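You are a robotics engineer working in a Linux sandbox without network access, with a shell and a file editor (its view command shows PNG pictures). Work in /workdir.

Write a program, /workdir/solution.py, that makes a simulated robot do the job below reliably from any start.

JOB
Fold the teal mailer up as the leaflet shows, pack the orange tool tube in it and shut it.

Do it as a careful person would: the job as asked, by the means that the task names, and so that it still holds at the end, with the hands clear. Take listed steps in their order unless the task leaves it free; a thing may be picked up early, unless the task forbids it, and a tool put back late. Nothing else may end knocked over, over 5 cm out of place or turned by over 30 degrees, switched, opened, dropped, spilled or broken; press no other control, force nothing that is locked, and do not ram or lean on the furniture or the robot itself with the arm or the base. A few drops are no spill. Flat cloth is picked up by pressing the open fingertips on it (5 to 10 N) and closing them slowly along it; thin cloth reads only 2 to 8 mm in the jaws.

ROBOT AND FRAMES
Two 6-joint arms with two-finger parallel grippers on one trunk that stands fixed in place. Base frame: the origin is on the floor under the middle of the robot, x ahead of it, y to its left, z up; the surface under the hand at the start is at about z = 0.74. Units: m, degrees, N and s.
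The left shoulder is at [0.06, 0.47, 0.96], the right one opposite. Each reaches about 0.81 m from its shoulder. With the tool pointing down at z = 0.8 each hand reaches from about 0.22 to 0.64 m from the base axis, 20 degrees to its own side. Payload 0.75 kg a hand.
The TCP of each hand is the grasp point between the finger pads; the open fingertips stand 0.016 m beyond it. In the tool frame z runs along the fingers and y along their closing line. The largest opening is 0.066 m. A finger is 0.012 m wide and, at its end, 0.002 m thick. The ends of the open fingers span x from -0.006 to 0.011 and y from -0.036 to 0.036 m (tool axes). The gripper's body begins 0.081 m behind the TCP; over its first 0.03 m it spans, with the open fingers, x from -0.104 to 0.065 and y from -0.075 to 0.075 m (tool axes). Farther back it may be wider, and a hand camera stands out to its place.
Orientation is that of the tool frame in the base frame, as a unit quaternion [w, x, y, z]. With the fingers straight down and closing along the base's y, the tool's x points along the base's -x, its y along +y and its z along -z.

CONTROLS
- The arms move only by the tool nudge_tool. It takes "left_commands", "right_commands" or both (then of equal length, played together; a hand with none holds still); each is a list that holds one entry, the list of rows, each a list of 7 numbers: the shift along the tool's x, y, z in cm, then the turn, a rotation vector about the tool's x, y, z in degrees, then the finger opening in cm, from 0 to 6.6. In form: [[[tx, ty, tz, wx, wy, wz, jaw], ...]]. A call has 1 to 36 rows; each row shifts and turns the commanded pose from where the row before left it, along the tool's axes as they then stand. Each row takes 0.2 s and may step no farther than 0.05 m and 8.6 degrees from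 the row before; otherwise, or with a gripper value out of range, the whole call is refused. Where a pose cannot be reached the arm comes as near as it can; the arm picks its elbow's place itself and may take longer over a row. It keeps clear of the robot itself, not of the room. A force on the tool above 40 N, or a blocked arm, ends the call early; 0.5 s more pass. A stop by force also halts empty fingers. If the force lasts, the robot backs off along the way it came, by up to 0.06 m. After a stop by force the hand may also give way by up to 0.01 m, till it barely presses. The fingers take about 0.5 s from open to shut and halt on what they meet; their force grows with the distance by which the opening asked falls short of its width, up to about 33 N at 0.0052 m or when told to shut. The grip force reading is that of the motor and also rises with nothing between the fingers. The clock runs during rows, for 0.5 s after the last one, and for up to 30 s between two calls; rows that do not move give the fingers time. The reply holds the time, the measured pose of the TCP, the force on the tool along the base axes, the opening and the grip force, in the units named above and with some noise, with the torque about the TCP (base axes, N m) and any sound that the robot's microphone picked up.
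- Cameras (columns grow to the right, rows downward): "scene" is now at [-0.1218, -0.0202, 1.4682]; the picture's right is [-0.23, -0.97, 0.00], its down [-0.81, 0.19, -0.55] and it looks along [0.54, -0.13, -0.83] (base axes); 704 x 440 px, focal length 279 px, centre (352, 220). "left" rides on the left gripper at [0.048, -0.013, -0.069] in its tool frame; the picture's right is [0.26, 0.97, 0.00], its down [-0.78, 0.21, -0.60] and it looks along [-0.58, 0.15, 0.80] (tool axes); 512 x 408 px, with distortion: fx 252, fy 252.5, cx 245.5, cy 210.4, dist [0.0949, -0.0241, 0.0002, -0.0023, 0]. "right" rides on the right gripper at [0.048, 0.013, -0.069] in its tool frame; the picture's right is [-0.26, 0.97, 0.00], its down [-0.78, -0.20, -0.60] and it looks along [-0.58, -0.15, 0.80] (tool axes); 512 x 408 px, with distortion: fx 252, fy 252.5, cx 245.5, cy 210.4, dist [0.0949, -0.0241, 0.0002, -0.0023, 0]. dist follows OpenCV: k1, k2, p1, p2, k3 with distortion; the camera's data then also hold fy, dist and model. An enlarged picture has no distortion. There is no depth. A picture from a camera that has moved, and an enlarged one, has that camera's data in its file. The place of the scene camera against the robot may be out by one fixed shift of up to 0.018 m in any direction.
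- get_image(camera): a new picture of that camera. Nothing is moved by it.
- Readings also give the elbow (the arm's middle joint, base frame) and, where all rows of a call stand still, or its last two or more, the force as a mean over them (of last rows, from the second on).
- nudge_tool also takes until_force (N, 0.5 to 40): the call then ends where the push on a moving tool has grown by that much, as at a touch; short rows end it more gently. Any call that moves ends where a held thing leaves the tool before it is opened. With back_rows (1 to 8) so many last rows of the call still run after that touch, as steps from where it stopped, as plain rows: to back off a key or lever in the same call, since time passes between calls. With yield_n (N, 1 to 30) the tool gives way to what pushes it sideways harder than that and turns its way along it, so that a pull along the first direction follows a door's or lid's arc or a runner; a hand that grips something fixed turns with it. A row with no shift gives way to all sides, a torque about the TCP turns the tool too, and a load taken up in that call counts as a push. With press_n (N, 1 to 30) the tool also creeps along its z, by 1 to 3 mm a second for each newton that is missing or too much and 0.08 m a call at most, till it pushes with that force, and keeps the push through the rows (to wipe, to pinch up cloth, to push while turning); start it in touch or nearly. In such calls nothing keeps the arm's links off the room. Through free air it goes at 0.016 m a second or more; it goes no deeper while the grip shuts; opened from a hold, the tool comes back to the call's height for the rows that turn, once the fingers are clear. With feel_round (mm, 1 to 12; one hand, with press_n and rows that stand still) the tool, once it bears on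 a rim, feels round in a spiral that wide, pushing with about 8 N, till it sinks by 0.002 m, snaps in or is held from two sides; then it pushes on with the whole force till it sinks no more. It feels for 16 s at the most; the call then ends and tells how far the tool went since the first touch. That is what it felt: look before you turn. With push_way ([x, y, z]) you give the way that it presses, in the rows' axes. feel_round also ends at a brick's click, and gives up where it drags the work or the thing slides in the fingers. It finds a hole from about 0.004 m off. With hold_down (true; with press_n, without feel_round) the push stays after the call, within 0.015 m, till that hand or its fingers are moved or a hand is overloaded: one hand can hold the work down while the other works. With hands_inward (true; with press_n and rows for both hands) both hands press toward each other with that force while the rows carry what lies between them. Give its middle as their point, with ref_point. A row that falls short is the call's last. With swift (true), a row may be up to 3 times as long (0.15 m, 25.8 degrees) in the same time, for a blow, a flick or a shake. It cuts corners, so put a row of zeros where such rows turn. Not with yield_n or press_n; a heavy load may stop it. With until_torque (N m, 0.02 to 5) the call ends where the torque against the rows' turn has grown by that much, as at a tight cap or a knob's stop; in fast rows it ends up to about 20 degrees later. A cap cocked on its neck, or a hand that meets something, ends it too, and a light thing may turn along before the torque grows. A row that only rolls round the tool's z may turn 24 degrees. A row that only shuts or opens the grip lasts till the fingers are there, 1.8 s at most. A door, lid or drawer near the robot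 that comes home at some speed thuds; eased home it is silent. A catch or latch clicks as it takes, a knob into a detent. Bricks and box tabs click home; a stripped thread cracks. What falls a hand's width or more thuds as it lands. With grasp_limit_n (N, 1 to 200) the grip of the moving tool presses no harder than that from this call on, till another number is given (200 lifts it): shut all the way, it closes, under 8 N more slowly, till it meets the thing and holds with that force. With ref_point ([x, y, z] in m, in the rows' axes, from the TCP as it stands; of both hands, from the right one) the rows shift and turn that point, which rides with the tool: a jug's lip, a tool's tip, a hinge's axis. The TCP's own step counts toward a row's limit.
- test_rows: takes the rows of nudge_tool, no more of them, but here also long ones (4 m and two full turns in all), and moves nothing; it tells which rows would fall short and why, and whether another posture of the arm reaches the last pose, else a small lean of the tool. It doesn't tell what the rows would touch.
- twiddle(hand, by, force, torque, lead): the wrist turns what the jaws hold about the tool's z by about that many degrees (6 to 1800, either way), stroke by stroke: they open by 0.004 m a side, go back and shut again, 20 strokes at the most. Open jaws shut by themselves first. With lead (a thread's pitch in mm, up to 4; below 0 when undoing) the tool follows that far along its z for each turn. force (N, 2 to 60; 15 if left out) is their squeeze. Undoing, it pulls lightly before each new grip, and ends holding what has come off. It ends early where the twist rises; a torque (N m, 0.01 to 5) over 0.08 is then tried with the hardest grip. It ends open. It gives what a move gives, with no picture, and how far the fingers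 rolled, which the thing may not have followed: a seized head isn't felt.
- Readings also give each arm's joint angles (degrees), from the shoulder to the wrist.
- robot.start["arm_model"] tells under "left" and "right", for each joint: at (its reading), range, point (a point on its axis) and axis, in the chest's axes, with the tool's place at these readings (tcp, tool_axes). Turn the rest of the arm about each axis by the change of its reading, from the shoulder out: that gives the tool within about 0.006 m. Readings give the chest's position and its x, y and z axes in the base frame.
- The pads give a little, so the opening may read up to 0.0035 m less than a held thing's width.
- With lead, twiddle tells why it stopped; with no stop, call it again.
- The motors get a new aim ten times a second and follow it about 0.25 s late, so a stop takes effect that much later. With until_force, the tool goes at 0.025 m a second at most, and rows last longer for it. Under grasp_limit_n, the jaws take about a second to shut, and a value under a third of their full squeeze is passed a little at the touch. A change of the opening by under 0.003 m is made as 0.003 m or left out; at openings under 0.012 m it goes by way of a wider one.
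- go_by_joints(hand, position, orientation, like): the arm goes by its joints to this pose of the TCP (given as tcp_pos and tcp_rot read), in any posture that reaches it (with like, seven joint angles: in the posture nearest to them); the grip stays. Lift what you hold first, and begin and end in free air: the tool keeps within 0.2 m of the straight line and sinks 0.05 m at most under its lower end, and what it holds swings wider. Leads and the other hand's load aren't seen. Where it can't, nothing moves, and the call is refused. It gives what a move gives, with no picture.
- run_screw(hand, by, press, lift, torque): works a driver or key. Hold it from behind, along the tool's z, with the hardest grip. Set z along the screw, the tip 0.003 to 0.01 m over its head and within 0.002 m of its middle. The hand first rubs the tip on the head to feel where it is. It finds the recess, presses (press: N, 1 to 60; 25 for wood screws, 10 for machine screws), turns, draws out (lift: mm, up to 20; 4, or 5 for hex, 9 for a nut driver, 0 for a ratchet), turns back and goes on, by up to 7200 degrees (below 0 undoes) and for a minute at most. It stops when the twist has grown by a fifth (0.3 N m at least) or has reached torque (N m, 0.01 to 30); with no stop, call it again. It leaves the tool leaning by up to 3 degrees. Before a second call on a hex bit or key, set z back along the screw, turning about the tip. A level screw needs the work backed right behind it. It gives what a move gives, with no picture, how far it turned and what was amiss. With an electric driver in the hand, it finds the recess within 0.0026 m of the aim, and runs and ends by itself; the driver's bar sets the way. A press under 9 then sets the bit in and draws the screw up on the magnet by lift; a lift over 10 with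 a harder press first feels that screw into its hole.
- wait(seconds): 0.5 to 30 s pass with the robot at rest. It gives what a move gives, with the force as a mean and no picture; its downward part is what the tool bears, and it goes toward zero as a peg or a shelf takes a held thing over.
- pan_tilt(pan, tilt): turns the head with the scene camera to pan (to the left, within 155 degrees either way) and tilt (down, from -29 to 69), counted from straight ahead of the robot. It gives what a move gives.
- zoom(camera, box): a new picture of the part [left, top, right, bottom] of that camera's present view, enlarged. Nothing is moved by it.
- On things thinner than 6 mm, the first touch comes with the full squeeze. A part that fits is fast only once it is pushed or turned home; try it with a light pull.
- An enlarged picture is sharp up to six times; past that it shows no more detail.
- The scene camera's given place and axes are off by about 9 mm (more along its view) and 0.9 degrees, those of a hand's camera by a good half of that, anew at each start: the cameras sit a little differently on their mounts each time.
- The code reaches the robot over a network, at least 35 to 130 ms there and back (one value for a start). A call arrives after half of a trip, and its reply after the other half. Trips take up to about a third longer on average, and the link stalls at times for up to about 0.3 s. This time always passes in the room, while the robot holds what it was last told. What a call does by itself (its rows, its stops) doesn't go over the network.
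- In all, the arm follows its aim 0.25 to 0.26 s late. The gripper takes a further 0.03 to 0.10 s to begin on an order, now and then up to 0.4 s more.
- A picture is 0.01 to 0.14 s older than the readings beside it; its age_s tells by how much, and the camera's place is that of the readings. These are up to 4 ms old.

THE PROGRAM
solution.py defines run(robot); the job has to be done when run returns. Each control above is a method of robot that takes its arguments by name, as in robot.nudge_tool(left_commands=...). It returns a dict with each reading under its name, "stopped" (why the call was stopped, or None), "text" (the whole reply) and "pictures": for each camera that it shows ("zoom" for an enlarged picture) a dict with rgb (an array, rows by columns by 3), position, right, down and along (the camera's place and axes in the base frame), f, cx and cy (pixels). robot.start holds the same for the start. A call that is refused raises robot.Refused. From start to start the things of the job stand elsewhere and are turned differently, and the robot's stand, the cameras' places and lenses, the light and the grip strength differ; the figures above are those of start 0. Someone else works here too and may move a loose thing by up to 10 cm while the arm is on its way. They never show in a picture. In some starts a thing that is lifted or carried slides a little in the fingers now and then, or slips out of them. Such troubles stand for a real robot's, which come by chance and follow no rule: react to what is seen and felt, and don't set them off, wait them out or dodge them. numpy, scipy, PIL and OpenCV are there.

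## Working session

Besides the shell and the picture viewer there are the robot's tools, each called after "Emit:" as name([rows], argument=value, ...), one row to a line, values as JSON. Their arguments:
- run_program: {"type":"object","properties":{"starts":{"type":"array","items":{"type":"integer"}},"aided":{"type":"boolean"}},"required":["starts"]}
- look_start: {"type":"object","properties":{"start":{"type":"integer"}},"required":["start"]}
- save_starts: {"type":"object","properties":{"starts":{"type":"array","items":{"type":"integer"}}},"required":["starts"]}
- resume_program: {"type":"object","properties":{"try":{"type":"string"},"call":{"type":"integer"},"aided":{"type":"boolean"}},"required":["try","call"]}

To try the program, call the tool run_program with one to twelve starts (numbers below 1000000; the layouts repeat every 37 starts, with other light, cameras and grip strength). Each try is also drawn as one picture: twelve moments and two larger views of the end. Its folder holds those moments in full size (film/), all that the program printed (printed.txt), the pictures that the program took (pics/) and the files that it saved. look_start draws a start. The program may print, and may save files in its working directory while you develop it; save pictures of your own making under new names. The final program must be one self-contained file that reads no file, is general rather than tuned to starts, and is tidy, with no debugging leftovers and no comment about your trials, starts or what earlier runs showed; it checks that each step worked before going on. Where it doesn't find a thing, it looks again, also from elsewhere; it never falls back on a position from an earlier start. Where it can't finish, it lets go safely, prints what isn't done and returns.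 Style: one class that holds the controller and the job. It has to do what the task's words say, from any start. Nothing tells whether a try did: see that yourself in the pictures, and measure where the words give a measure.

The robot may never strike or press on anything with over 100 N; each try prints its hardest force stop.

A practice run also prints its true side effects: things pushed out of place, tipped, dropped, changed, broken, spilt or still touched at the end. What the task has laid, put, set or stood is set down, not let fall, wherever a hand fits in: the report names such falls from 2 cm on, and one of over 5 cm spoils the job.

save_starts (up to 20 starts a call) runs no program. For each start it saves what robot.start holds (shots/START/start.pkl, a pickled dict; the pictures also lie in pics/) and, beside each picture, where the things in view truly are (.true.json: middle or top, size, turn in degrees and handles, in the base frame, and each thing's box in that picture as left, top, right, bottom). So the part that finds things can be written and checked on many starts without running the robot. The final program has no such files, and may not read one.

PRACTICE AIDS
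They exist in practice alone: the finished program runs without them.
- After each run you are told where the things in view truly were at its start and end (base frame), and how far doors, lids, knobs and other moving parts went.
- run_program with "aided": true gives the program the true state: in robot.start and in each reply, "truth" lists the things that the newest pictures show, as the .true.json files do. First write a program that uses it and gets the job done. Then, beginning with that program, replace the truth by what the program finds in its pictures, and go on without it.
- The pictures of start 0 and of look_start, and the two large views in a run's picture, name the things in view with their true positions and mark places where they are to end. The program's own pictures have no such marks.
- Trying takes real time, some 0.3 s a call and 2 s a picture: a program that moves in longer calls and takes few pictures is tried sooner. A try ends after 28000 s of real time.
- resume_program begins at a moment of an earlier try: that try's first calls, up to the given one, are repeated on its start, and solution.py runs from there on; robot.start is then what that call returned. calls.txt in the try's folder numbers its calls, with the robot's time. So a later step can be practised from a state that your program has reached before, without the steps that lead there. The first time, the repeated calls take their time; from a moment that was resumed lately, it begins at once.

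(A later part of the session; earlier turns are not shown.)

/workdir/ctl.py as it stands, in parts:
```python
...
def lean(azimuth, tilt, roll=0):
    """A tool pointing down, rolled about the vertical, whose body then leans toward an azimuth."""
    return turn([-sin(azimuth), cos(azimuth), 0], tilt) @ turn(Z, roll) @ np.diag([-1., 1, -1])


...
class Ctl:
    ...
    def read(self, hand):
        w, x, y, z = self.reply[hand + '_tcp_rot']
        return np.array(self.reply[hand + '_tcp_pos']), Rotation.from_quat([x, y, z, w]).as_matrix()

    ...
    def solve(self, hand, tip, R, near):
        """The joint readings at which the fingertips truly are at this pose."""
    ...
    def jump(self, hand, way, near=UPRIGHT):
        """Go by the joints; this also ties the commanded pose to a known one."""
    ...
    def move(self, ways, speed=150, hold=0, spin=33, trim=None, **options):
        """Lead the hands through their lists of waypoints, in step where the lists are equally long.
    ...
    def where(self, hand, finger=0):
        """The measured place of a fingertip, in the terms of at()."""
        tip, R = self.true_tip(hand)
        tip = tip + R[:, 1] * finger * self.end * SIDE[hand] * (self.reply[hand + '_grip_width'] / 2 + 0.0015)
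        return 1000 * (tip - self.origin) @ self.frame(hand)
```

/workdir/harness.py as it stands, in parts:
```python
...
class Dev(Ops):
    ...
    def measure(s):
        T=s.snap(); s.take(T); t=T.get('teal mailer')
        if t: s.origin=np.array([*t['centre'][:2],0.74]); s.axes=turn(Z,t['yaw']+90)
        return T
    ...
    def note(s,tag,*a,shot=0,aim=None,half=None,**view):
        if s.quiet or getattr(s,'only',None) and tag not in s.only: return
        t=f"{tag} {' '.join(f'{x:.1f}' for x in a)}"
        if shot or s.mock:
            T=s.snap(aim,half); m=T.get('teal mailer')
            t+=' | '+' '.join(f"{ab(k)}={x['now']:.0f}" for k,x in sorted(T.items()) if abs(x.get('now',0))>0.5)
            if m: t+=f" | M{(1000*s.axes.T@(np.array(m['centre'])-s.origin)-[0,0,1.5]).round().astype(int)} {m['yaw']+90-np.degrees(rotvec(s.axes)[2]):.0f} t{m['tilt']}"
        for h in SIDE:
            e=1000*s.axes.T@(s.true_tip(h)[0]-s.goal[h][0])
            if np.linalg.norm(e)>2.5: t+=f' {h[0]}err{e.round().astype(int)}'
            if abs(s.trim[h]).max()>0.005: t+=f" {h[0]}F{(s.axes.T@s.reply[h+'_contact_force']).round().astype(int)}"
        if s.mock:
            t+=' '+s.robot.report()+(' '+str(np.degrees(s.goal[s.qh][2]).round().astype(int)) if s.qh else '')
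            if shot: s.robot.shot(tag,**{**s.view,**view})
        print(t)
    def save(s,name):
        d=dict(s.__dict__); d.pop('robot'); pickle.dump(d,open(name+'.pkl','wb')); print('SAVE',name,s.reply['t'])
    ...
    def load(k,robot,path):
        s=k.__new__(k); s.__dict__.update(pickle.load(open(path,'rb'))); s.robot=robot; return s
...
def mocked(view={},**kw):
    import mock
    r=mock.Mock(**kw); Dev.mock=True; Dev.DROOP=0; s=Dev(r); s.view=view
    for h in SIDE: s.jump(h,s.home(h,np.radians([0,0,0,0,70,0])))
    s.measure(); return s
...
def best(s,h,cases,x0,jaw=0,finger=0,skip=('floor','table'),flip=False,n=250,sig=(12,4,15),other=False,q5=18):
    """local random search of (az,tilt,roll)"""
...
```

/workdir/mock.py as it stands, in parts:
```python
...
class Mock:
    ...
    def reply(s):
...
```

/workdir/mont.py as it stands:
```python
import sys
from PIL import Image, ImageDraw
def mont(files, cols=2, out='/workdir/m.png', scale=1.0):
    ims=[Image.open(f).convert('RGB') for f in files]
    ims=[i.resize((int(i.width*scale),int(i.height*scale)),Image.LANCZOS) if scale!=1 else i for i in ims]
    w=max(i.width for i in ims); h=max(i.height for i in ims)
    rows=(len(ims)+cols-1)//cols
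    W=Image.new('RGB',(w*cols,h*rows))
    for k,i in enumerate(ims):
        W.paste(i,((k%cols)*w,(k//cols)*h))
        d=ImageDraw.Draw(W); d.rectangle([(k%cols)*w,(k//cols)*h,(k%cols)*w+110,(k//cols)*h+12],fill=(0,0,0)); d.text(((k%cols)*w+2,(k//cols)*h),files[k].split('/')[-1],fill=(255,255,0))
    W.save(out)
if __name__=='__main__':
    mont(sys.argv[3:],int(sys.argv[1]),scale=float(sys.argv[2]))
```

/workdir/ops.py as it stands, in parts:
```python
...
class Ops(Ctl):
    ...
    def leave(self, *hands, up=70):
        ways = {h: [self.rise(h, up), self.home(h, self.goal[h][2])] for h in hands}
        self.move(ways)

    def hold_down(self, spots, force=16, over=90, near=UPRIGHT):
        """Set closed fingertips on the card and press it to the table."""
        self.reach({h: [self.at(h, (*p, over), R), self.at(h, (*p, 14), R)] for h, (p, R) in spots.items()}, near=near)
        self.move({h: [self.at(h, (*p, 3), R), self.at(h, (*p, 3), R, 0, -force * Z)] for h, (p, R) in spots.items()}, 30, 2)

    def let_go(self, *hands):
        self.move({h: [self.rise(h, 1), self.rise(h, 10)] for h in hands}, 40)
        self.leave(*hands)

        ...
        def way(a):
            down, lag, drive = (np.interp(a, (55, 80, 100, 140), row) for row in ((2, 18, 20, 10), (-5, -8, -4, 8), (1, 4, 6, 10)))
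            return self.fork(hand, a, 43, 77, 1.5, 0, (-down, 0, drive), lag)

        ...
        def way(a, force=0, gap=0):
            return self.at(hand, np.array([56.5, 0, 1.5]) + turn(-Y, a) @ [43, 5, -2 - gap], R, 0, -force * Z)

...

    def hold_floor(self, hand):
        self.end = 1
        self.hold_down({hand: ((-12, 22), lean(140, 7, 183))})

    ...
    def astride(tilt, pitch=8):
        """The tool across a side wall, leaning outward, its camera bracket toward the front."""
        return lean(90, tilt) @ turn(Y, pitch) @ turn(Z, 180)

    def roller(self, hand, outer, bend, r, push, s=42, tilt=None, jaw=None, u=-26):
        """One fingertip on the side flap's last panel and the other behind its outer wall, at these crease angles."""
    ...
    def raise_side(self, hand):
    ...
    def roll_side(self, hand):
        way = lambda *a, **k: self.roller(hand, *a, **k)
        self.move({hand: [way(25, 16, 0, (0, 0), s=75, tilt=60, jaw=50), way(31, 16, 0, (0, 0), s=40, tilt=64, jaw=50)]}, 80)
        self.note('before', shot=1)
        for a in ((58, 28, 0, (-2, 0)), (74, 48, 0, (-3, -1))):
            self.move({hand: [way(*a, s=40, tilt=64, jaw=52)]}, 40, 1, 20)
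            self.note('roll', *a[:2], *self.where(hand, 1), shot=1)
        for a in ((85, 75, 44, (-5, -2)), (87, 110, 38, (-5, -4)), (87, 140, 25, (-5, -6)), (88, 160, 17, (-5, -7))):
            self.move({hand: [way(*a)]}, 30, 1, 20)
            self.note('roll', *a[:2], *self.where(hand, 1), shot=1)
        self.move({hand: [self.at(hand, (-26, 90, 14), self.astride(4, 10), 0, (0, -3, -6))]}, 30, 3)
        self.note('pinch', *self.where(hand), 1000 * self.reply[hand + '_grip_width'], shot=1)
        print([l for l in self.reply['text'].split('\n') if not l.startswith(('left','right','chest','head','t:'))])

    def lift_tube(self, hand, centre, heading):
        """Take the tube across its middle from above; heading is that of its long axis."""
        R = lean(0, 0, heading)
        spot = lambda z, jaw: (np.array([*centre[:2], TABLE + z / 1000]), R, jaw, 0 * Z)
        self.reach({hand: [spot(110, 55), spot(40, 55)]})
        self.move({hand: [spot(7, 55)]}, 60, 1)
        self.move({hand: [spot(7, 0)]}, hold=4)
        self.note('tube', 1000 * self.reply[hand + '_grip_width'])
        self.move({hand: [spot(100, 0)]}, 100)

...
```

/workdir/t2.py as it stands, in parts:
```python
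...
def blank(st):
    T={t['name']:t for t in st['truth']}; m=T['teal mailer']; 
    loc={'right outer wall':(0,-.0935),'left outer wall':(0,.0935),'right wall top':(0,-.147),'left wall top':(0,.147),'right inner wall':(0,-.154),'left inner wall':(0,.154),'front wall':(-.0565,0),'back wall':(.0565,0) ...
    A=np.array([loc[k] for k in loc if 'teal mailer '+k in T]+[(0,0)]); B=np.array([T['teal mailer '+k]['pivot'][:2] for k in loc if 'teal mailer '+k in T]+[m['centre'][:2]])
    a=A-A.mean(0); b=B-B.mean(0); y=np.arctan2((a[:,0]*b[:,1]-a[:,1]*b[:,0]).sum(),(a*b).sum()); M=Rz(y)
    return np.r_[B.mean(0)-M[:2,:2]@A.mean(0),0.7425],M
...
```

```bash
cd /workdir && python - <<'E'
t=open('/workdir/ops.py').read()
t=t.replace("self.hold_down({hand: ((-12, 22), lean(140, 7, 183))})","self.hold_down({hand: (spot, lean(*pose))})").replace("def hold_floor(self, hand):","def hold_floor(self, hand, spot=(-12, 22), pose=(140, 7, 183)):")
open('/workdir/ops.py','w').write(t)
E
cat > m1.py <<'E'
from harness import *
s=mocked(x=0.386,y=0,yaw=0,tube=(.3,.6,0),ang={'back wall':86,'front wall':87,'back ear':92,'front ear':92}); s.robot.m.geom('leaflet').pos[0]=0.595; s.qh='left'
try:
    s.hold_floor('right',(-15,40),(121,14,183)); s.measure(); s.raise_side('left'); s.roll_side('left')
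except Trouble as e: print(e)
E
python m1.py | cut -c1-330
cat > solution.py <<'E'
import sys; sys.path.insert(0,'/workdir')
from harness import *
def run(robot):
    s=Dev.load(robot,'/workdir/runs/043_start18/b.pkl'); s.only=('pried','up','free','roll','pinch','end'); s.aim=(0,0,30); s.half=40
    s.hold_floor('right',(-15,40),(121,14,183)); s.measure(); s.aim=(0,95,35); s.half=22; s.raise_side('left'); s.save('a'); s.roll_side('left'); s.save('b')
E
```

```text
pry 0.1 0.6 | bw=86 fw=87 lbe=92 lfe=92 liw=-2 low=2 lwt=-2 rbe=92 rfe=92 row=1 | M[0 0 0] 0 t0 T[-2  2 27] [L f-1|table 48] [L f-1|L inner 5] [-37  31 108 158 -33 -19]
pried  | bw=86 fw=87 lbe=92 lfe=92 liw=13 low=4 lwt=12 rbe=92 rfe=92 row=1 | M[1 0 0] -0 t0 T[ 0 -2 26] [L f-1|L inner 10] [-35  27 110 159 -36 -19]
up -7.9 105.4 38.2 | bw=86 fw=87 lbe=92 lfe=92 liw=13 low=76 lwt=13 rbe=92 rfe=92 row=1 | M[ 1 -1  0] -0 t0 lerr[ 2  5 -5] T[-5  4 28] [L f-1|L inner 2] [L f-1|L outer 8] [L f-1|L top 3] [-41  30 105 124 -32   5]
free  | bw=86 fw=87 lbe=92 lfe=92 liw=13 low=38 lwt=12 rbe=92 rfe=92 row=1 | M[ 1 -1  0] -0 t0 T[-1 -1 25] [L f-1|L outer 3] [-22  21 124 101 -46  43]
before  | bw=86 fw=87 lbe=92 lfe=92 liw=13 low=38 lwt=12 rbe=92 rfe=92 row=1 | M[ 1 -1  0] -0 t0 T[-1 -1 25]  NEAR [L rail|table 4] [-16  40 119  96 -65  62]
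roll 58.0 28.0 -24.6 126.6 96.3 | bw=86 fw=87 lbe=92 lfe=92 liw=22 low=51 lwt=23 rbe=92 rfe=92 row=1 | M[ 1 -1  0] -0 t0 lerr[ 2 -2  3] T[ 2  0 25] [L f1|L inner 1] NEAR [L rail|table 6] [-22  36 117  93 -62  55]
roll 74.0 48.0 -25.5 86.2 94.6 | bw=86 fw=87 lbe=92 lfe=92 liw=25 low=72 lwt=28 rbe=92 rfe=92 row=1 | M[ 1 -1  0] -0 t0 T[ 2  2 27] [L f1|L inner 2] [L f-1|L outer 3] [-28  37 113  89 -60  52]
roll 85.0 75.0 -26.5 51.4 80.1 | bw=86 fw=87 lbe=92 lfe=92 liw=31 low=90 lwt=35 rbe=92 rfe=92 row=1 | M[ 1 -1  0] -0 t0 lerr[ 0 -4  3] T[-5  3 28] [L f1|L inner 2] [L f-1|L outer 3] [L front ear|L outer 1] [L back ear|L outer 1] [-39  32 102 127 -44   4]
roll 87.0 110.0 -27.2 46.8 48.5 | bw=86 fw=87 lbe=92 lfe=92 liw=50 low=90 lwt=59 rbe=92 rfe=92 row=1 | M[ 1 -1  0] -0 t0 lerr[-1 -3 -1] T[ 4  2 30] [L f1|L inner 3] [L f-1|L outer 4] [L front ear|L outer 2] [L back ear|L outer 2] NEAR [L rail|R rail 6] [L f1|R rail 17] [-47  39  84 162 -57 -36]
roll 87.0 140.0 -28.9 56.2 27.4 | bw=86 fw=87 lbe=92 lfe=92 liw=64 low=90 lwt=76 rbe=92 rfe=92 row=2 | M[ 0 -1  0] 0 t0 lerr[-3 -3 -1] T[-5  1 31] [L front ear|L outer 1] [L back ear|L outer 1] [L f-1|L outer 7] [L f1|L inner 5] NEAR [L rail|R rail -9] [L f1|R rail 18] [-48  43  79 169 -62 -42]
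roll 88.0 160.0 -30.7 67.2 13.8 | bw=86 fw=87 lbe=90 lfe=90 liw=76 low=88 lwt=86 rbe=92 rfe=92 row=2 | M[-2 -2  0] 1 t0 lerr[-5 -4 -5] T[-4 -4 31] [L f-1|L outer 5] [L f1|L inner 4] [L front ear|L inner 2] [L back ear|L inner 1] NEAR [L rail|R rail -7] [L cam|L wing 8] [L f1|R rail 24] [-48  43  81 168 -60 -42]
pinch -28.8 93.0 10.6 6.8 | bw=86 fw=86 lbe=89 lfe=89 liw=90 low=87 lwt=93 rbe=92 rfe=92 row=1 | M[-2  1  0] -0 t0 lerr[-3  3 -3] rerr[-2  5  1] T[ 2 -9 20] [L front ear|L outer 12] [L front ear|L inner 53] [L back ear|L top 8] [L back ear|L inner 30] [L f-1|L outer 43] [L f1|L inner 67] [L back ear|L outer 2] [L f1|L front ear 
['']
```

```bash
cd /workdir && cat > m2.py <<'E'
from harness import *
s=mocked(x=0.385,y=0,yaw=0,tube=(.3,.6,0),ang={'back wall':88,'front wall':88,'back ear':90,'front ear':90}); s.robot.m.geom('leaflet').pos[0]=0.595
w=s.roller('left',87,130,28,(0,0)); s.jump('left',w,-UPRIGHT); print(np.degrees(s.goal['left'][2]).round(),w[2])
r=s.robot; r.d.qpos[r.ai['left']:r.ai['left']+8]=[*s.solve('left',*w[:2],-UPRIGHT),w[2]/2000,w[2]/2000]
for n in r.N:
    r.d.qpos[r.qa[r.N.index(n)]]=np.radians({'back wall':88,'front wall':88}.get(n,90 if 'ear' in n else 0))
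r.d.qpos[r.m.jnt_qposadr[r.m.joint('box').id]:][:7]=[.385,0,.7415,1,0,0,0]
A=[{'back wall':90,'front wall':90,'right outer wall':90,'right wall top':90,'right inner wall':90}]
for p in((-10,15,3),(-20,20,3),(-10,30,3),(-20,35,3),(-5,45,3)):
    print(p)
    for x0,fl in(((110,25,180),False),((100,30,90),False),((100,30,120),False)):
        best(s,'right',[(p,a) for a in A],x0,flip=fl,n=200,other=True)
E
time python m2.py
```

```text
[-48.  41.  82. 166. -59. -40.] 40.41062793600283
(-10, 15, 3)
   5 [117  18 148] rail|left finger1 [  54   44   85    5   33 -161]
   9 [119  26  92] rail|right lid wing [ 54  41  94   9  20 138]
   9 [122  24  93] rail|lid [ 54  42  92   4  23 144]
(-20, 20, 3)
   8 [ 92  24 192] rail|right outer wall [  51   42   90   28   32 -139]
   9 [108  23  90] rail|lid [ 53  41  92  17  26 128]
   9 [109  23  83] finger-1|front wall [ 53  41  93  17  25 122]
(-10, 30, 3)
   9 [126  24 170] rail|right outer wall [  55   40   95   -1   21 -134]
   12 [131  23  89] rail|lid [ 55  40  94  -6  23 149]
   12 [132  23  88] rail|lid [ 55  40  94  -7  23 149]
(-20, 35, 3)
   7 [132   4 149] finger-1|front wall [  55   47   76   -1   53 -155]
   10 [119  16  84] rail|right lid wing [ 54  41  90   4  33 135]
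   7 [138   3  94] cam|left rail [ 55  48  74  -1  55 149]
(-5, 45, 3)
   17 [178  11 144] rail|left rail [  57   46   79  -12   49 -152]
   11 [164  19  83] rail|lid [ 58  42  88 -21  37 156]
   18 [186  14 171] cam|lid [  58   46   79  -17   50 -120]
real	0m2.622s
user	0m2.766s
sys	0m0.043s
```

```bash
cd /workdir && sed -i 's/(-15,40),(121,14,183)/(-10,30),(131,24,89)/' m1.py solution.py && python m1.py | cut -c1-400 | grep -o '^[a-z]* \|NEAR.*'
```

```text
pry 
pried 
up 
free 
before 
NEAR [L rail|table 4] [-15  40 119  96 -65  62]
roll 
NEAR [L rail|table 6] [-22  36 117  93 -62  55]
roll 
roll 
roll 
NEAR [L rail|R cam 23] [-47  39  84 162 -57 -36]
roll 
NEAR [L rail|R cam 6] [-48  43  79 169 -62 -42]
roll 
NEAR [L rail|R cam 7] [-48  43  81 168 -60 -41]
pinch 
NEAR [L rail|R cam 14] [-47  43  82 168 -59 -41]
```

Emit:
resume_program(try="043_start18", call=316, aided=true)

```text
start 18: the program ran to its end; ended at 589 s after 32 calls; force stops 0; side effects: mailer is still touched; mailer left side is still touched; mailer left inner is still touched; picture: runs/044_start18/film.png
truly, at the start (base frame, m): teal mailer middle [0.322, -0.048, 0.741], turned -89.0 degrees; orange tool tube middle [0.538, 0.152, 0.753], turned -7.0 degrees; teal mailer inside top [0.326, -0.048, 0.743], turned -89.0 degrees; teal mailer right back ear middle [0.406, -0.161, 0.741], turned to 0.0 degrees (shut 90.0, open 0.0); teal mailer right wall top middle [0.325, -0.198, 0.741], turned to 0.0 degrees (shut 90.0, open 0.0); teal mailer right outer wall middle [0.325, -0.168, 0.741], turned to -0.0 degrees (shut 90.0, open 0.0); teal mailer right inner wall middle [0.326, -0.228, 0.741], turned to 0.0 degrees (shut 90.0, open 0.0); teal mailer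 left wall top middle [0.319, 0.101, 0.741], turned to 0.0 degrees (shut 90.0, open 0.0); teal mailer left inner wall middle [0.319, 0.131, 0.741], turned to 0.0 degrees (shut 90.0, open 0.0); teal mailer left outer wall middle [0.32, 0.072, 0.741], turned to -0.0 degrees (shut 90.0, open 0.0); teal mailer right lid wing middle [0.49, -0.146, 0.741], turned to 0.0 degrees (shut 90.0, open 0.0); teal mailer right front ear middle [0.243, -0.165, 0.741], turned to -0.0 degrees (shut 90.0, open 0.0); teal mailer left back ear middle [0.402, 0.068, 0.741], turned to 0.0 degrees (shut 90.0, open 0.0); teal mailer back wall middle [0.406, -0.047, 0.741], turned to -0.0 degrees (shut 90.0, open 0.0); teal mailer left front ear middle [0.238, 0.065, 0.741], turned to -0.0 degrees (shut 90.0, open 0.0); teal mailer lid middle [0.487, -0.045, 0.741], turned to -0.0 degrees (shut 90.0, open 0.0)
truly, at the end (base frame, m): teal mailer middle [0.387, 0.001, 0.741], turned -91.0 degrees; orange tool tube middle [0.48, 0.31, 0.753], turned 0.0 degrees; teal mailer inside top [0.391, 0.001, 0.743], turned -91.0 degrees; teal mailer left front ear middle [0.355, 0.092, 0.768], turned to 89.4 degrees (shut 90.0, open 0.0); teal mailer left inner wall middle [0.388, 0.082, 0.77], turned to 81.7 degrees (shut 90.0, open 0.0); teal mailer left outer wall middle [0.388, 0.095, 0.768], turned to 88.7 degrees (shut 90.0, open 0.0); teal mailer left wall top middle [0.388, 0.092, 0.795], turned to 84.0 degrees (shut 90.0, open 0.0); teal mailer right front ear middle [0.352, -0.088, 0.768], turned to 91.7 degrees (shut 90.0, open 0.0); teal mailer front wall middle [0.329, 0.002, 0.768], turned to 86.4 degrees (shut 90.0, open 0.0); teal mailer right back ear middle [0.419, -0.089, 0.768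], turned to 91.8 degrees (shut 90.0, open 0.0); teal mailer right outer wall middle [0.385, -0.119, 0.742], turned to 0.1 degrees (shut 90.0, open 0.0); teal mailer back wall middle [0.445, 0.0, 0.768], turned to 86.0 degrees (shut 90.0, open 0.0); teal mailer right wall top middle [0.385, -0.149, 0.742], turned to -0.1 degrees (shut 90.0, open 0.0); teal mailer left lid wing middle [0.451, 0.101, 0.85], turned to -0.3 degrees (shut 90.0, open 0.0); teal mailer lid middle [0.45, 0.0, 0.849], turned to 0.9 degrees (shut 90.0, open 0.0); teal mailer right lid wing middle [0.448, -0.101, 0.85], turned to 1.0 degrees (shut 90.0, open 0.0)
truly, parts that move: teal mailer right back ear turns from 90 (shut) to 0 (open) degrees: 0 at the start, 0 to 91.8 on the way, 91.8 at the end; teal mailer right wall top turns from 90 (shut) to 0 (open) degrees: 0 at the start, -0.2 to 0 on the way, -0.1 at the end; teal mailer right outer wall turns from 90 (shut) to 0 (open) degrees: -0 at the start, -0 to 0.1 on the way, 0.1 at the end; teal mailer right inner wall turns from 90 (shut) to 0 (open) degrees: 0 at the start, 0 to 0.2 on the way, 0.1 at the end; teal mailer left wall top turns from 90 (shut) to 0 (open) degrees: 0 at the start, -0.2 to 96 on the way, 84 at the end; teal mailer left inner wall turns from 90 (shut) to 0 (open) degrees: 0 at the start, -0.5 to 81.7 on the way, 81.7 at the end; teal mailer left outer wall turns from 90 (shut) to 0 (open) degrees: -0 at the start, -0 to 90.7 on the way, 88.7 at the end; teal mailer right lid wing turns from 90 (shut) to 0 (open) degrees: 0 at the start, 0 to 1 on the way, 1 at the end
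pried  | bw=85 fw=86 lbe=91 lfe=92 liw=12 lwt=4 l=1 rfe=92 | M[0 0 0] -0 t0
up -9.4 103.8 40.8 | bw=85 fw=86 lbe=91 lfe=92 liw=13 low=80 lwt=6 l=1 rfe=92 | M[1 0 0] -0 t0 lerr[ 1  3 -2]
free  | bw=85 fw=86 lbe=91 lfe=92 liw=13 low=39 lwt=6 l=1 rfe=92 | M[1 0 0] -0 t0
SAVE a 574.1
roll 58.0 28.0 -26.0 125.9 93.8 | bw=85 fw=86 lbe=91 lfe=92 liw=15 low=64 lwt=7 l=1 rfe=92 | M[1 0 0] -0 t0 lerr[ 0 -3  0]
roll 74.0 48.0 -27.1 85.4 96.4 | bw=85 fw=86 lbe=91 lfe=92 liw=18 low=86 lwt=9 l=1 rfe=92 | M[1 0 0] -0 t0 lerr[-1 -2  1]
roll 85.0 75.0 -27.7 53.2 78.0 | bw=85 fw=86 lbe=92 lfe=92 liw=31 low=91 lwt=35 l=1 rfe=92 | M[1 0 0] -0 t0 lerr[-2 -2  1]
roll 87.0 110.0 -27.9 47.3 50.4 | bw=85 fw=86 lbe=94 lfe=96 liw=33 low=91 lwt=69 l=1 rfe=92 | M[1 0 0] -0 t0 lerr[-2 -3  1]
roll 87.0 140.0 -27.3 58.1 28.7 | bw=85 fw=86 lbe=94 lfe=95 liw=42 low=91 lwt=93 l=1 rfe=92 | M[1 0 0] -0 t0
roll 88.0 160.0 -28.0 69.5 18.2 | bw=86 fw=86 lbe=93 lfe=93 liw=62 low=90 lwt=96 l=1 rfe=92 | M[1 0 0] -0 t0
pinch -28.1 85.9 17.2 17.6 | bw=86 fw=86 lbe=89 lfe=89 liw=82 low=89 lwt=84 l=1 rfe=92 | M[1 0 0] -0 t0 lerr[-2 -4  3]
[]
SAVE b 589.4
```

```bash
cd /workdir && ls runs/044_start18/pics | tail -4; ls runs/044_start18/film | tail -4; python - <<'E'
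import pickle
d=pickle.load(open('/workdir/runs/044_start18/b.pkl','rb')); print(d['reply']['text'][:900])
E
F=$(ls runs/044_start18/pics/*.png | tail -2); python mont.py 2 1 $F
```

```text
397_zoom.json
397_zoom.png
399_zoom.json
399_zoom.png
08_532s.png
09_561s.png
10_561s.png
11_589s.png
t: 589.4
left_tcp_pos: [0.3564, 0.0885, 0.7751]
left_tcp_rot: [0.047, 0.995, -0.002, -0.091]
left_contact_force: [3.7, -3.6, 2.5]
left_mean force: [4.66, -3.8, 2.53]
left_wrist_torque: [-0.38, 0.05, -0.11]
left_grip_width: 0.0176
left_grip_force: 28.9
left_joint angles: [47.5, 42.3, 0.0, 82.4, -166.7, -59.2, 39.9]
left_elbow: [0.226, 0.289, 1.1418]
right_tcp_pos: [0.3758, -0.0428, 0.7556]
right_tcp_rot: [0.01, 0.65, 0.735, 0.191]
right_contact_force: [-2.0, -4.3, 24.6]
right_mean force: [-1.42, -4.22, 25.48]
right_wrist_torque: [0.01, -0.06, -0.02]
right_grip_width: 0.0
right_grip_force: 22.6
right_joint angles: [54.8, 40.7, 0.0, 93.1, -8.4, 24.6, 144.7]
right_elbow: [0.1991, -0.2732, 1.1488]
left joints allow a turn about the tool's z of: [210.0, -130.0]
chest position: [-0.0003, -0.0, 0.96]
chest axes: [[1.0, 0.0, 0.0004], [0.0, 1.0, 0.0001], [-0.0004, -0.0001, 1.0]]
head pan, tilt: [-
```

View /workdir/m.png

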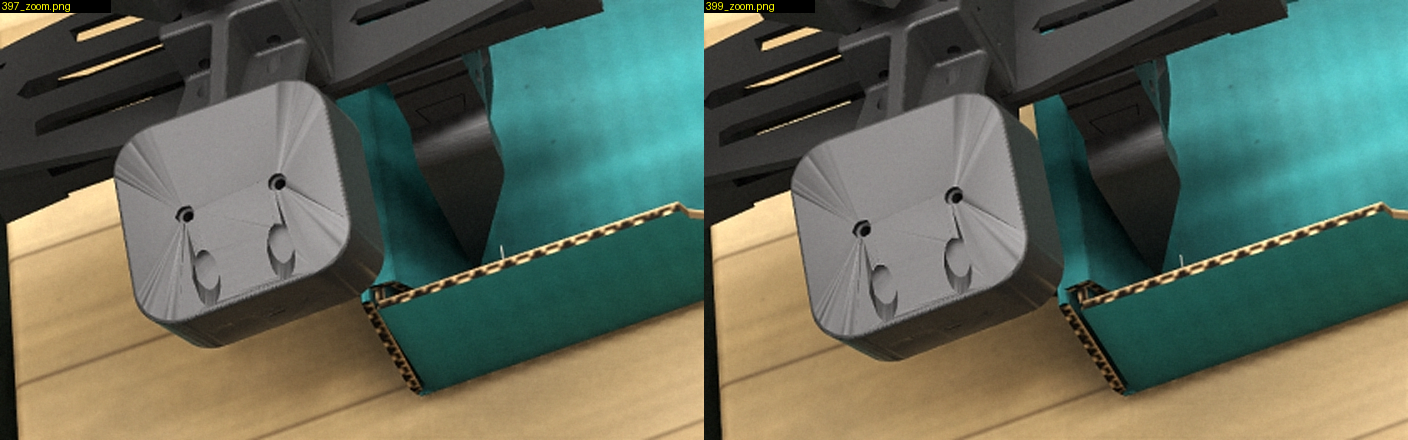

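```bash
cd /workdir && tail -1 runs/044_start18/calls.txt && cat > solution.py <<'E'
import sys; sys.path.insert(0,'/workdir')
from harness import *
def run(robot):
    s=Dev.load(robot,'/workdir/runs/044_start18/b.pkl'); s.only=None; s.aim=(0,88,35); s.half=8; h='left'
    def go(tag,z,tilt,push,jaw=0,v=89):
        s.move({h:[s.at(h,(-26,v,z),s.astride(tilt,10),jaw,(0,0,push))]},20,2,15)
        s.note(tag,*s.where(h),1000*s.reply[h+'_grip_width'],shot=1)
        for l in s.reply['text'].split('\n'):
            if not l.startswith(('left','right','chest','head','t:')): print('   ',l[:150])
    go('a',17,4,0); go('b',18,9,3); go('c',19,14,6); go('d',20,18,9); s.save('a')
    go('e',17,10,0); go('f',15,4,-8); go('g',14,2,-16); s.save('b')
    go('h',15,4,0,14); go('i',15,4,0,30)
E
```

```text
348 589.5 s zoom
```

Emit:
resume_program(try="044_start18", call=348, aided=true)

```text
start 18: the program ran to its end; ended at 603 s after 18 calls; force stops 0; side effects: mailer is still touched; picture: runs/045_start18/film.png
truly, at the start (base frame, m): teal mailer middle [0.322, -0.048, 0.741], turned -89.0 degrees; orange tool tube middle [0.538, 0.152, 0.753], turned -7.0 degrees; teal mailer inside top [0.326, -0.048, 0.743], turned -89.0 degrees; teal mailer right back ear middle [0.406, -0.161, 0.741], turned to 0.0 degrees (shut 90.0, open 0.0); teal mailer right wall top middle [0.325, -0.198, 0.741], turned to 0.0 degrees (shut 90.0, open 0.0); teal mailer right outer wall middle [0.325, -0.168, 0.741], turned to -0.0 degrees (shut 90.0, open 0.0); teal mailer right inner wall middle [0.326, -0.228, 0.741], turned to 0.0 degrees (shut 90.0, open 0.0); teal mailer left wall top middle [0.319, 0.101, 0.741], turned to 0.0 degrees (shut 90.0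, open 0.0); teal mailer left inner wall middle [0.319, 0.131, 0.741], turned to 0.0 degrees (shut 90.0, open 0.0); teal mailer left outer wall middle [0.32, 0.072, 0.741], turned to -0.0 degrees (shut 90.0, open 0.0); teal mailer right lid wing middle [0.49, -0.146, 0.741], turned to 0.0 degrees (shut 90.0, open 0.0); teal mailer right front ear middle [0.243, -0.165, 0.741], turned to -0.0 degrees (shut 90.0, open 0.0); teal mailer left back ear middle [0.402, 0.068, 0.741], turned to 0.0 degrees (shut 90.0, open 0.0); teal mailer back wall middle [0.406, -0.047, 0.741], turned to -0.0 degrees (shut 90.0, open 0.0); teal mailer left front ear middle [0.238, 0.065, 0.741], turned to -0.0 degrees (shut 90.0, open 0.0); teal mailer lid middle [0.487, -0.045, 0.741], turned to -0.0 degrees (shut 90.0, open 0.0)
truly, at the end (base frame, m): teal mailer middle [0.387, 0.002, 0.741], turned -91.0 degrees; orange tool tube middle [0.48, 0.31, 0.753], turned 0.0 degrees; teal mailer inside top [0.391, 0.002, 0.743], turned -91.0 degrees; teal mailer left front ear middle [0.355, 0.093, 0.768], turned to 89.5 degrees (shut 90.0, open 0.0); teal mailer left inner wall middle [0.389, 0.088, 0.77], turned to 105.2 degrees (shut 90.0, open 0.0); teal mailer left outer wall middle [0.389, 0.095, 0.768], turned to 89.7 degrees (shut 90.0, open 0.0); teal mailer left wall top middle [0.389, 0.092, 0.796], turned to 73.7 degrees (shut 90.0, open 0.0); teal mailer right front ear middle [0.352, -0.087, 0.768], turned to 91.7 degrees (shut 90.0, open 0.0); teal mailer front wall middle [0.329, 0.003, 0.768], turned to 86.5 degrees (shut 90.0, open 0.0); teal mailer right back ear middle [0.419, -0.088, 0.768], turned to 91.8 degrees (shut 90.0, open 0.0); teal mailer right outer wall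 middle [0.384, -0.118, 0.742], turned to 0.2 degrees (shut 90.0, open 0.0); teal mailer back wall middle [0.445, 0.001, 0.768], turned to 86.1 degrees (shut 90.0, open 0.0); teal mailer right wall top middle [0.384, -0.148, 0.742], turned to -0.1 degrees (shut 90.0, open 0.0); teal mailer left lid wing middle [0.452, 0.102, 0.85], turned to -0.3 degrees (shut 90.0, open 0.0); teal mailer lid middle [0.45, 0.001, 0.849], turned to 0.9 degrees (shut 90.0, open 0.0); teal mailer right lid wing middle [0.448, -0.101, 0.85], turned to 1.0 degrees (shut 90.0, open 0.0)
truly, parts that move: teal mailer right back ear turns from 90 (shut) to 0 (open) degrees: 0 at the start, 0 to 91.8 on the way, 91.8 at the end; teal mailer right wall top turns from 90 (shut) to 0 (open) degrees: 0 at the start, -0.1 to 0 on the way, -0.1 at the end; teal mailer right outer wall turns from 90 (shut) to 0 (open) degrees: -0 at the start, -0 to 0.2 on the way, 0.2 at the end; teal mailer right inner wall turns from 90 (shut) to 0 (open) degrees: 0 at the start, 0 to 0.1 on the way, 0.1 at the end; teal mailer left wall top turns from 90 (shut) to 0 (open) degrees: 0 at the start, -5.7 to 96.5 on the way, 73.7 at the end; teal mailer left inner wall turns from 90 (shut) to 0 (open) degrees: 0 at the start, -6.3 to 123 on the way, 105.2 at the end; teal mailer left outer wall turns from 90 (shut) to 0 (open) degrees: -0 at the start, -0 to 90.7 on the way, 89.7 at the end; teal mailer right lid wing turns from 90 (shut) to 0 (open) degrees: 0 at the start, 0 to 1.1 on the way, 1 at the end
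a -28.1 90.2 18.3 8.6 | bw=86 fw=86 lbe=90 lfe=90 liw=109 low=90 lwt=71 l=1 rbe=92 rlw=1 | M[1 0 0] -0 t0 lerr[-2  1  1] rerr[ 2 -1  2]
b -27.9 89.6 18.7 9.7 | bw=86 fw=86 lbe=90 lfe=90 liw=116 low=90 lwt=64 l=1 rbe=92 rlw=1 | M[1 0 0] -0 t0 rerr[ 2 -1  2]
c -27.7 88.2 19.4 13.0 | bw=86 fw=86 lbe=90 lfe=90 liw=120 low=90 lwt=54 l=1 rbe=92 rlw=1 | M[1 0 0] -0 t0 rerr[ 2 -1  2]
d -27.7 87.4 20.4 15.1 | bw=86 fw=86 lbe=90 lfe=90 liw=123 low=90 lwt=47 l=1 rbe=92 rlw=1 | M[1 0 0] -0 t0 rerr[ 2 -1  2]
SAVE a 595.1
e -27.8 90.2 19.3 10.4 | bw=86 fw=86 lbe=90 lfe=90 liw=117 low=90 lwt=62 l=1 rbe=92 rlw=1 | M[1 1 0] -0 t0 lerr[-2  1  2]
f -27.7 90.9 18.6 8.6 | bw=86 fw=86 lbe=90 lfe=90 liw=108 low=90 lwt=72 l=1 rbe=92 rlw=1 | M[1 1 0] -0 t0 lerr[-2  2  4]
g -27.5 91.0 18.2 8.3 | bw=86 fw=86 lbe=90 lfe=90 liw=105 low=90 lwt=75 l=1 rbe=92 rlw=1 | M[1 1 0] -0 t0 lerr[-1  2  4]
SAVE b 599.8
h -25.4 88.9 18.3 14.4 | bw=86 fw=86 lbe=90 lfe=90 liw=105 low=90 lwt=74 l=1 rbe=92 rlw=1 | M[1 1 0] -0 t0 lerr[1 0 3]
i -24.6 88.6 18.5 30.6 | bw=86 fw=86 lbe=90 lfe=90 liw=105 low=90 lwt=74 l=1 rbe=92 rlw=1 | M[1 1 0] -0 t0 lerr[1 0 4]
```

```bash
cd /workdir && tail -1 runs/045_start18/calls.txt && cat > solution.py <<'E'
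import sys; sys.path.insert(0,'/workdir')
from harness import *
def run(robot):
    s=Dev.load(robot,'/workdir/runs/045_start18/b.pkl'); s.only=None; s.aim=(0,88,35); s.half=8; h='left'
    def go(tag,p,push=0,jaw=0,tilt=8,speed=40,hold=2):
        s.move({h:[s.at(h,p,s.astride(tilt,10),jaw,(0,0,push))]},speed,hold)
        if tag: s.note(tag,*s.where(h),shot=1)
        for l in s.reply['text'].split('\n'):
            if not l.startswith(('left','right','chest','head','t:')): print('   ',l[:150])
    go('',(-26,89,15),0,30); go('',(-26,89,70),0,30); go('',(-15,87,68)); go('a',(-15,87,57),-5); go('b',(-15,87,56),-12); go('c',(-15,87,56),-20); go('d',(-15,87,56),-26,hold=15)
    go('e',(-15,87,70)); s.leave(h); s.let_go('right'); s.note('f',shot=1); s.half=30; s.measure(); s.save('a')
E
```

```text
366 602.9 s zoom
```

Emit:
resume_program(try="045_start18", call=362, aided=true)

```text
start 18: the program ran to its end; ended at 624 s after 18 calls; force stops 0; side effects: none; picture: runs/046_start18/film.png
truly, at the start (base frame, m): teal mailer middle [0.322, -0.048, 0.741], turned -89.0 degrees; orange tool tube middle [0.538, 0.152, 0.753], turned -7.0 degrees; teal mailer inside top [0.326, -0.048, 0.743], turned -89.0 degrees; teal mailer right back ear middle [0.406, -0.161, 0.741], turned to 0.0 degrees (shut 90.0, open 0.0); teal mailer right wall top middle [0.325, -0.198, 0.741], turned to 0.0 degrees (shut 90.0, open 0.0); teal mailer right outer wall middle [0.325, -0.168, 0.741], turned to -0.0 degrees (shut 90.0, open 0.0); teal mailer right inner wall middle [0.326, -0.228, 0.741], turned to 0.0 degrees (shut 90.0, open 0.0); teal mailer left wall top middle [0.319, 0.101, 0.741], turned to 0.0 degrees (shut 90.0, open 0.0); teal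 mailer left inner wall middle [0.319, 0.131, 0.741], turned to 0.0 degrees (shut 90.0, open 0.0); teal mailer left outer wall middle [0.32, 0.072, 0.741], turned to -0.0 degrees (shut 90.0, open 0.0); teal mailer right lid wing middle [0.49, -0.146, 0.741], turned to 0.0 degrees (shut 90.0, open 0.0); teal mailer right front ear middle [0.243, -0.165, 0.741], turned to -0.0 degrees (shut 90.0, open 0.0); teal mailer left back ear middle [0.402, 0.068, 0.741], turned to 0.0 degrees (shut 90.0, open 0.0); teal mailer back wall middle [0.406, -0.047, 0.741], turned to -0.0 degrees (shut 90.0, open 0.0); teal mailer left front ear middle [0.238, 0.065, 0.741], turned to -0.0 degrees (shut 90.0, open 0.0); teal mailer lid middle [0.487, -0.045, 0.741], turned to -0.0 degrees (shut 90.0, open 0.0)
truly, at the end (base frame, m): teal mailer middle [0.387, 0.002, 0.741], turned -91.0 degrees; orange tool tube middle [0.48, 0.31, 0.753], turned 0.0 degrees; teal mailer inside top [0.391, 0.002, 0.743], turned -91.0 degrees; teal mailer left lid wing middle [0.448, 0.102, 0.851], turned to -0.3 degrees (shut 90.0, open 0.0); teal mailer left wall top middle [0.389, 0.092, 0.794], turned to 93.5 degrees (shut 90.0, open 0.0); yellow hose plug middle [0.475, -0.439, 0.747], turned 0.0 degrees; teal mailer left outer wall middle [0.389, 0.096, 0.768], turned to 89.5 degrees (shut 90.0, open 0.0); teal mailer left front ear middle [0.356, 0.093, 0.767], turned to 89.5 degrees (shut 90.0, open 0.0); teal mailer left inner wall middle [0.389, 0.088, 0.768], turned to 85.7 degrees (shut 90.0, open 0.0); blue hose plug middle [0.43, -0.444, 0.747], turned 0.0 degrees; teal mailer right lid wing middle [0.444, -0.1, 0.851], turned to 1.0 degrees (shut 90.0, open 0.0); red hose plug middle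 [0.385, -0.419, 0.747], turned 0.0 degrees; teal mailer tuck flap middle [0.447, 0.001, 0.927], turned to -0.0 degrees (shut 90.0, open 0.0); pin block middle [0.478, 0.585, 0.752], turned -90.0 degrees; teal mailer lid middle [0.446, 0.001, 0.849], turned to 0.9 degrees (shut 90.0, open 0.0); teal mailer right inner wall middle [0.383, -0.177, 0.742], turned to 0.0 degrees (shut 90.0, open 0.0)
truly, parts that move: teal mailer right back ear turns from 90 (shut) to 0 (open) degrees: 0 at the start, 0 to 91.8 on the way, 91.8 at the end; teal mailer right wall top turns from 90 (shut) to 0 (open) degrees: 0 at the start, -0.1 to 0 on the way, -0.1 at the end; teal mailer right outer wall turns from 90 (shut) to 0 (open) degrees: -0 at the start, -0 to 0.2 on the way, 0.2 at the end; teal mailer right inner wall turns from 90 (shut) to 0 (open) degrees: 0 at the start, 0 to 0.1 on the way, 0 at the end; teal mailer left wall top turns from 90 (shut) to 0 (open) degrees: 0 at the start, 0 to 95 on the way, 93.5 at the end; teal mailer left inner wall turns from 90 (shut) to 0 (open) degrees: 0 at the start, 0 to 123 on the way, 85.7 at the end; teal mailer left outer wall turns from 90 (shut) to 0 (open) degrees: -0 at the start, -0 to 90.5 on the way, 89.5 at the end; teal mailer right lid wing turns from 90 (shut) to 0 (open) degrees: 0 at the start, 0 to 1 on the way, 1 at the end
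a -15.7 88.4 56.4 | bw=87 fw=87 lfe=90 liw=98 low=90 lwt=81 l=1 rbe=92 rfe=92 rlw=1 | M[1 1 0] -0 t0 rerr[2 0 2]
    heard: click, click
b -15.6 88.3 56.0 | bw=88 fw=88 lfe=90 liw=97 low=90 lwt=84 l=1 rbe=92 rfe=92 rlw=1 | M[1 1 0] -0 t0
c -15.5 88.8 55.4 | bw=88 fw=88 lfe=90 liw=90 low=90 lwt=91 l=1 rbe=92 rfe=92 rlw=1 | M[1 1 0] -0 t0
d -15.3 89.3 54.8 | bw=88 fw=88 lfe=90 liw=86 low=90 lwt=95 l=1 rbe=92 rfe=92 rlw=1 | M[1 1 0] -0 t0 lerr[ 0  2 -1]
e -14.2 88.1 71.8 | bw=88 fw=88 lfe=90 liw=86 low=90 lwt=94 l=1 rbe=92 rfe=92 rlw=1 | M[1 1 0] -0 t0
f  | lfe=90 liw=86 low=90 lwt=94 l=1 rlw=1 | M[1 1 0] -0 t0 rerr[0 2 2]
SAVE a 624.3
```

```bash
cd /workdir && tail -1 runs/046_start18/calls.txt && python - <<'E'
t=open('/workdir/ops.py').read()
a=t.index("        for a in ((85, 75, 44"); b=t.index("    def lift_tube")
t=t[:a]+'''        for a in ((85, 75, 44, (-5, -2)), (87, 110, 38, (-5, -4)), (87, 140, 25, (-5, -4)), (88, 158, 17, (-4, -1))):
            self.move({hand: [way(*a)]}, 30, 1, 20)
            self.note('roll', *a[:2], *self.where(hand, 1), shot=1)
        at = lambda z, push=0, jaw=0, u=-26, v=90, tilt=4: self.at(hand, (u, v, z), self.astride(tilt, 10), jaw, push * Z)
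        for z in (19, 21, 23):
            self.move({hand: [at(z, 2)]}, 30, 3)
            self.note('pinch', *self.where(hand), 1000 * self.reply[hand + '_grip_width'], shot=1)
            if self.reply[hand + '_grip_width'] < 0.0115:
                break
        self.move({hand: [at(z - 2, -6), at(z - 6, -22)]}, 20, 4, grasp_limit_n=10)
        self.note('shear', *self.where(hand), 1000 * self.reply[hand + '_grip_width'], shot=1)
        self.move({hand: [at(z - 6, -6), at(z - 6, 0, 26)]}, hold=1, grasp_limit_n=200)
        self.move({hand: [at(70, 0, 26), at(68, 0, 0, -15, 87.5, 8)]}, 80, 1)
        self.note('open', shot=1)
        self.move({hand: [at(57, -4, 0, -15, 87.5, 8), at(56, -18, 0, -15, 87.5, 8)]}, 30, 4)
        self.note('seated', *self.where(hand), shot=1)
        self.move({hand: [at(57, 0, 0, -15, 87.5, 8), at(75, 0, 0, -15, 87.5, 8)]}, 50)
        self.leave(hand, up=30)

'''+t[b:]
open('/workdir/ops.py','w').write(t)
t=open('/workdir/harness.py').read()
t=t.replace("        print(t)\n","        print(t+''.join(' '+l for l in s.reply['text'].split('\\n') if l.startswith('heard')))\n")
open('/workdir/harness.py','w').write(t)
E
cat > solution.py <<'E'
import sys; sys.path.insert(0,'/workdir')
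from harness import *
def run(robot):
    s=Dev.load(robot,'/workdir/runs/046_start18/a.pkl'); s.only=('pried','free','roll','pinch','shear','open','seated'); s.aim=(0,0,30); s.half=40
    s.hold_floor('left',(-10,30),(131,24,89)); s.measure(); s.aim=(0,-88,35); s.half=10; s.raise_side('right'); s.save('a'); s.roll_side('right'); print(list(s.reply)); s.let_go('left')
    s.aim=(0,0,30); s.half=40; s.measure(); s.save('b')
E
```

```text
380 624.5 s zoom
```

Emit:
resume_program(try="046_start18", call=380, aided=true)

```text
start 18: the program ran to its end; ended at 701 s after 46 calls; force stops 0; side effects: none; picture: runs/047_start18/film.png
truly, at the start (base frame, m): teal mailer middle [0.322, -0.048, 0.741], turned -89.0 degrees; orange tool tube middle [0.538, 0.152, 0.753], turned -7.0 degrees; teal mailer inside top [0.326, -0.048, 0.743], turned -89.0 degrees; teal mailer right back ear middle [0.406, -0.161, 0.741], turned to 0.0 degrees (shut 90.0, open 0.0); teal mailer right wall top middle [0.325, -0.198, 0.741], turned to 0.0 degrees (shut 90.0, open 0.0); teal mailer right outer wall middle [0.325, -0.168, 0.741], turned to -0.0 degrees (shut 90.0, open 0.0); teal mailer right inner wall middle [0.326, -0.228, 0.741], turned to 0.0 degrees (shut 90.0, open 0.0); teal mailer left wall top middle [0.319, 0.101, 0.741], turned to 0.0 degrees (shut 90.0, open 0.0); teal mailer left inner wall middle [0.319, 0.131, 0.741], turned to 0.0 degrees (shut 90.0, open 0.0); teal mailer left outer wall middle [0.32, 0.072, 0.741], turned to -0.0 degrees (shut 90.0, open 0.0); teal mailer right lid wing middle [0.49, -0.146, 0.741], turned to 0.0 degrees (shut 90.0, open 0.0); teal mailer right front ear middle [0.243, -0.165, 0.741], turned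 to -0.0 degrees (shut 90.0, open 0.0); teal mailer left back ear middle [0.402, 0.068, 0.741], turned to 0.0 degrees (shut 90.0, open 0.0); teal mailer back wall middle [0.406, -0.047, 0.741], turned to -0.0 degrees (shut 90.0, open 0.0); teal mailer left front ear middle [0.238, 0.065, 0.741], turned to -0.0 degrees (shut 90.0, open 0.0); teal mailer lid middle [0.487, -0.045, 0.741], turned to -0.0 degrees (shut 90.0, open 0.0)
truly, at the end (base frame, m): teal mailer middle [0.39, 0.0, 0.741], turned -91.0 degrees; orange tool tube middle [0.48, 0.31, 0.753], turned 0.0 degrees; teal mailer inside top [0.394, 0.0, 0.743], turned -91.0 degrees; red hose plug middle [0.385, -0.419, 0.747], turned 0.0 degrees; blue hose plug middle [0.43, -0.444, 0.747], turned 0.0 degrees; yellow hose plug middle [0.475, -0.439, 0.747], turned 0.0 degrees; teal mailer right lid wing middle [0.447, -0.102, 0.851], turned to 0.3 degrees (shut 90.0, open 0.0); teal mailer right wall top middle [0.389, -0.09, 0.795], turned to 83.7 degrees (shut 90.0, open 0.0); green hose plug middle [0.34, -0.549, 0.747], turned 0.0 degrees; teal mailer left lid wing middle [0.45, 0.101, 0.851], turned to -0.3 degrees (shut 90.0, open 0.0); teal mailer right outer wall middle [0.389, -0.093, 0.768], turned to 89.5 degrees (shut 90.0, open 0.0); teal mailer right front ear middle [0.357, -0.089, 0.767], turned to 89.5 degrees (shut 90.0, open 0.0); teal mailer right inner wall middle [0.39, -0.086, 0.769], turned to 95.5 degrees (shut 90.0, open 0.0); teal mailer tuck flap middle [0.45, 0.0, 0.927], turned to -0.0 degrees (shut 90.0, open 0.0); teal mailer lid middle [0.449, 0.0, 0.849], turned to 0.0 degrees (shut 90.0, open 0.0); pin block middle [0.478, 0.585, 0.752], turned -90.0 degrees
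truly, parts that move: teal mailer right back ear turns from 90 (shut) to 0 (open) degrees: 0 at the start, 0 to 92.7 on the way, 89.5 at the end; teal mailer right wall top turns from 90 (shut) to 0 (open) degrees: 0 at the start, -0.4 to 98.8 on the way, 83.7 at the end; teal mailer right outer wall turns from 90 (shut) to 0 (open) degrees: -0 at the start, -0 to 90.5 on the way, 89.5 at the end; teal mailer right inner wall turns from 90 (shut) to 0 (open) degrees: 0 at the start, 0 to 104.7 on the way, 95.5 at the end; teal mailer left wall top turns from 90 (shut) to 0 (open) degrees: 0 at the start, 0 to 95 on the way, 93.2 at the end; teal mailer left inner wall turns from 90 (shut) to 0 (open) degrees: 0 at the start, 0 to 106.2 on the way, 86 at the end; teal mailer left outer wall turns from 90 (shut) to 0 (open) degrees: -0 at the start, -0 to 90.5 on the way, 89.5 at the end; teal mailer right lid wing turns from 90 (shut) to 0 (open) degrees: 0 at the start, 0 to 1 on the way, 0.3 at the end
pried  | bw=88 fw=88 liw=86 low=90 lwt=94 l=1 rbe=92 rfe=92 riw=14 rlw=1 | M[0 0 0] -0 t0 lerr[-3  0  1]
free  | bw=88 fw=88 liw=86 low=90 lwt=93 l=1 rbe=92 rfe=92 riw=15 rlw=1 row=40 rwt=2 | M[0 0 0] -0 t0 lerr[-3  0  1] rerr[0 2 2]
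SAVE a 662.0
roll 58.0 28.0 -26.4 127.4 96.1 | bw=88 fw=88 liw=86 low=90 lwt=93 l=1 rbe=92 rfe=92 riw=17 rlw=1 row=64 rwt=3 | M[0 0 0] -0 t0 lerr[-3  0  1] rerr[0 2 3]
roll 74.0 48.0 -26.7 85.8 95.3 | bw=88 fw=88 liw=86 low=90 lwt=93 l=1 rbe=92 rfe=92 riw=20 rlw=1 row=86 rwt=5 | M[0 0 0] -0 t0 lerr[-3  0  1] rerr[-1  2  1]
roll 85.0 75.0 -26.5 50.8 79.9 | bw=88 fw=88 liw=86 low=90 lwt=93 l=1 rbe=92 rfe=92 riw=39 rlw=1 row=90 rwt=27 | M[0 0 0] -0 t0 lerr[-3  0  1] rerr[-1  4  2]
roll 87.0 110.0 -26.8 47.3 50.9 | bw=88 fw=88 liw=86 low=90 lwt=93 l=1 rbe=92 rfe=92 riw=43 rlw=1 row=90 rwt=60 | M[0 0 0] -0 t0 lerr[-3  0  1] rerr[-1  3  2]
roll 87.0 140.0 -26.8 57.0 32.4 | bw=88 fw=88 liw=86 low=90 lwt=93 l=1 rbe=92 rfe=93 riw=41 rlw=1 row=90 rwt=90 | M[0 0 0] -0 t0 lerr[-3  0  1] rerr[-1  2  4]
roll 88.0 158.0 -26.9 67.5 25.6 | bw=88 fw=88 liw=86 low=90 lwt=93 l=1 rbe=93 rfe=93 riw=52 rlw=1 row=90 rwt=98 | M[1 0 0] -0 t0 lerr[-3  0  1] rerr[-1  2  6]
pinch -25.2 86.5 28.3 15.1 | bw=88 fw=88 liw=86 low=90 lwt=93 l=1 rbe=89 rfe=89 riw=84 rlw=1 row=89 rwt=82 | M[2 1 1] -0 t1 lerr[-2  0  2] rerr[1 3 9]
pinch -25.3 88.6 29.5 11.2 | bw=88 fw=88 liw=86 low=90 lwt=93 l=1 rbe=90 rfe=90 riw=103 rlw=1 row=89 rwt=71 | M[2 0 2] -0 t1 lerr[-2  0  2] rerr[1 1 8]
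shear -26.3 88.9 14.8 12.6 | bw=88 fw=88 liw=86 low=90 lwt=93 l=1 rbe=90 rfe=90 riw=105 rlw=1 row=90 rwt=70 | M[2 0 0] -0 t0
open  | bw=88 fw=88 liw=86 low=90 lwt=93 l=1 rbe=90 rfe=90 riw=102 rlw=1 row=90 rwt=77 | M[2 0 0] -0 t0 rerr[ 2  2 13]
seated -14.6 88.7 56.7 | bw=89 fw=88 liw=86 low=90 lwt=93 rbe=90 rfe=90 riw=96 row=90 rwt=83 | M[2 0 0] -0 t0 heard: click, click
['stopped', 'text', 't', 'left_tcp_pos', 'left_tcp_rot', 'left_contact_force', 'left_wrist_torque', 'left_grip_width', 'left_grip_force', 'left_joint angles', 'left_elbow', 'right_tcp_pos', 'right_tcp_rot', 'right_contact_force', 'right_wrist_torque', 'right_grip_width', 'right_grip_force', 'right_joint angles', 'right_elbow', "right joints allow a turn about the tool's z of", 'chest position', 'chest axes', 'head pan, tilt', 'truth', 'pictures']
SAVE b 700.4
```

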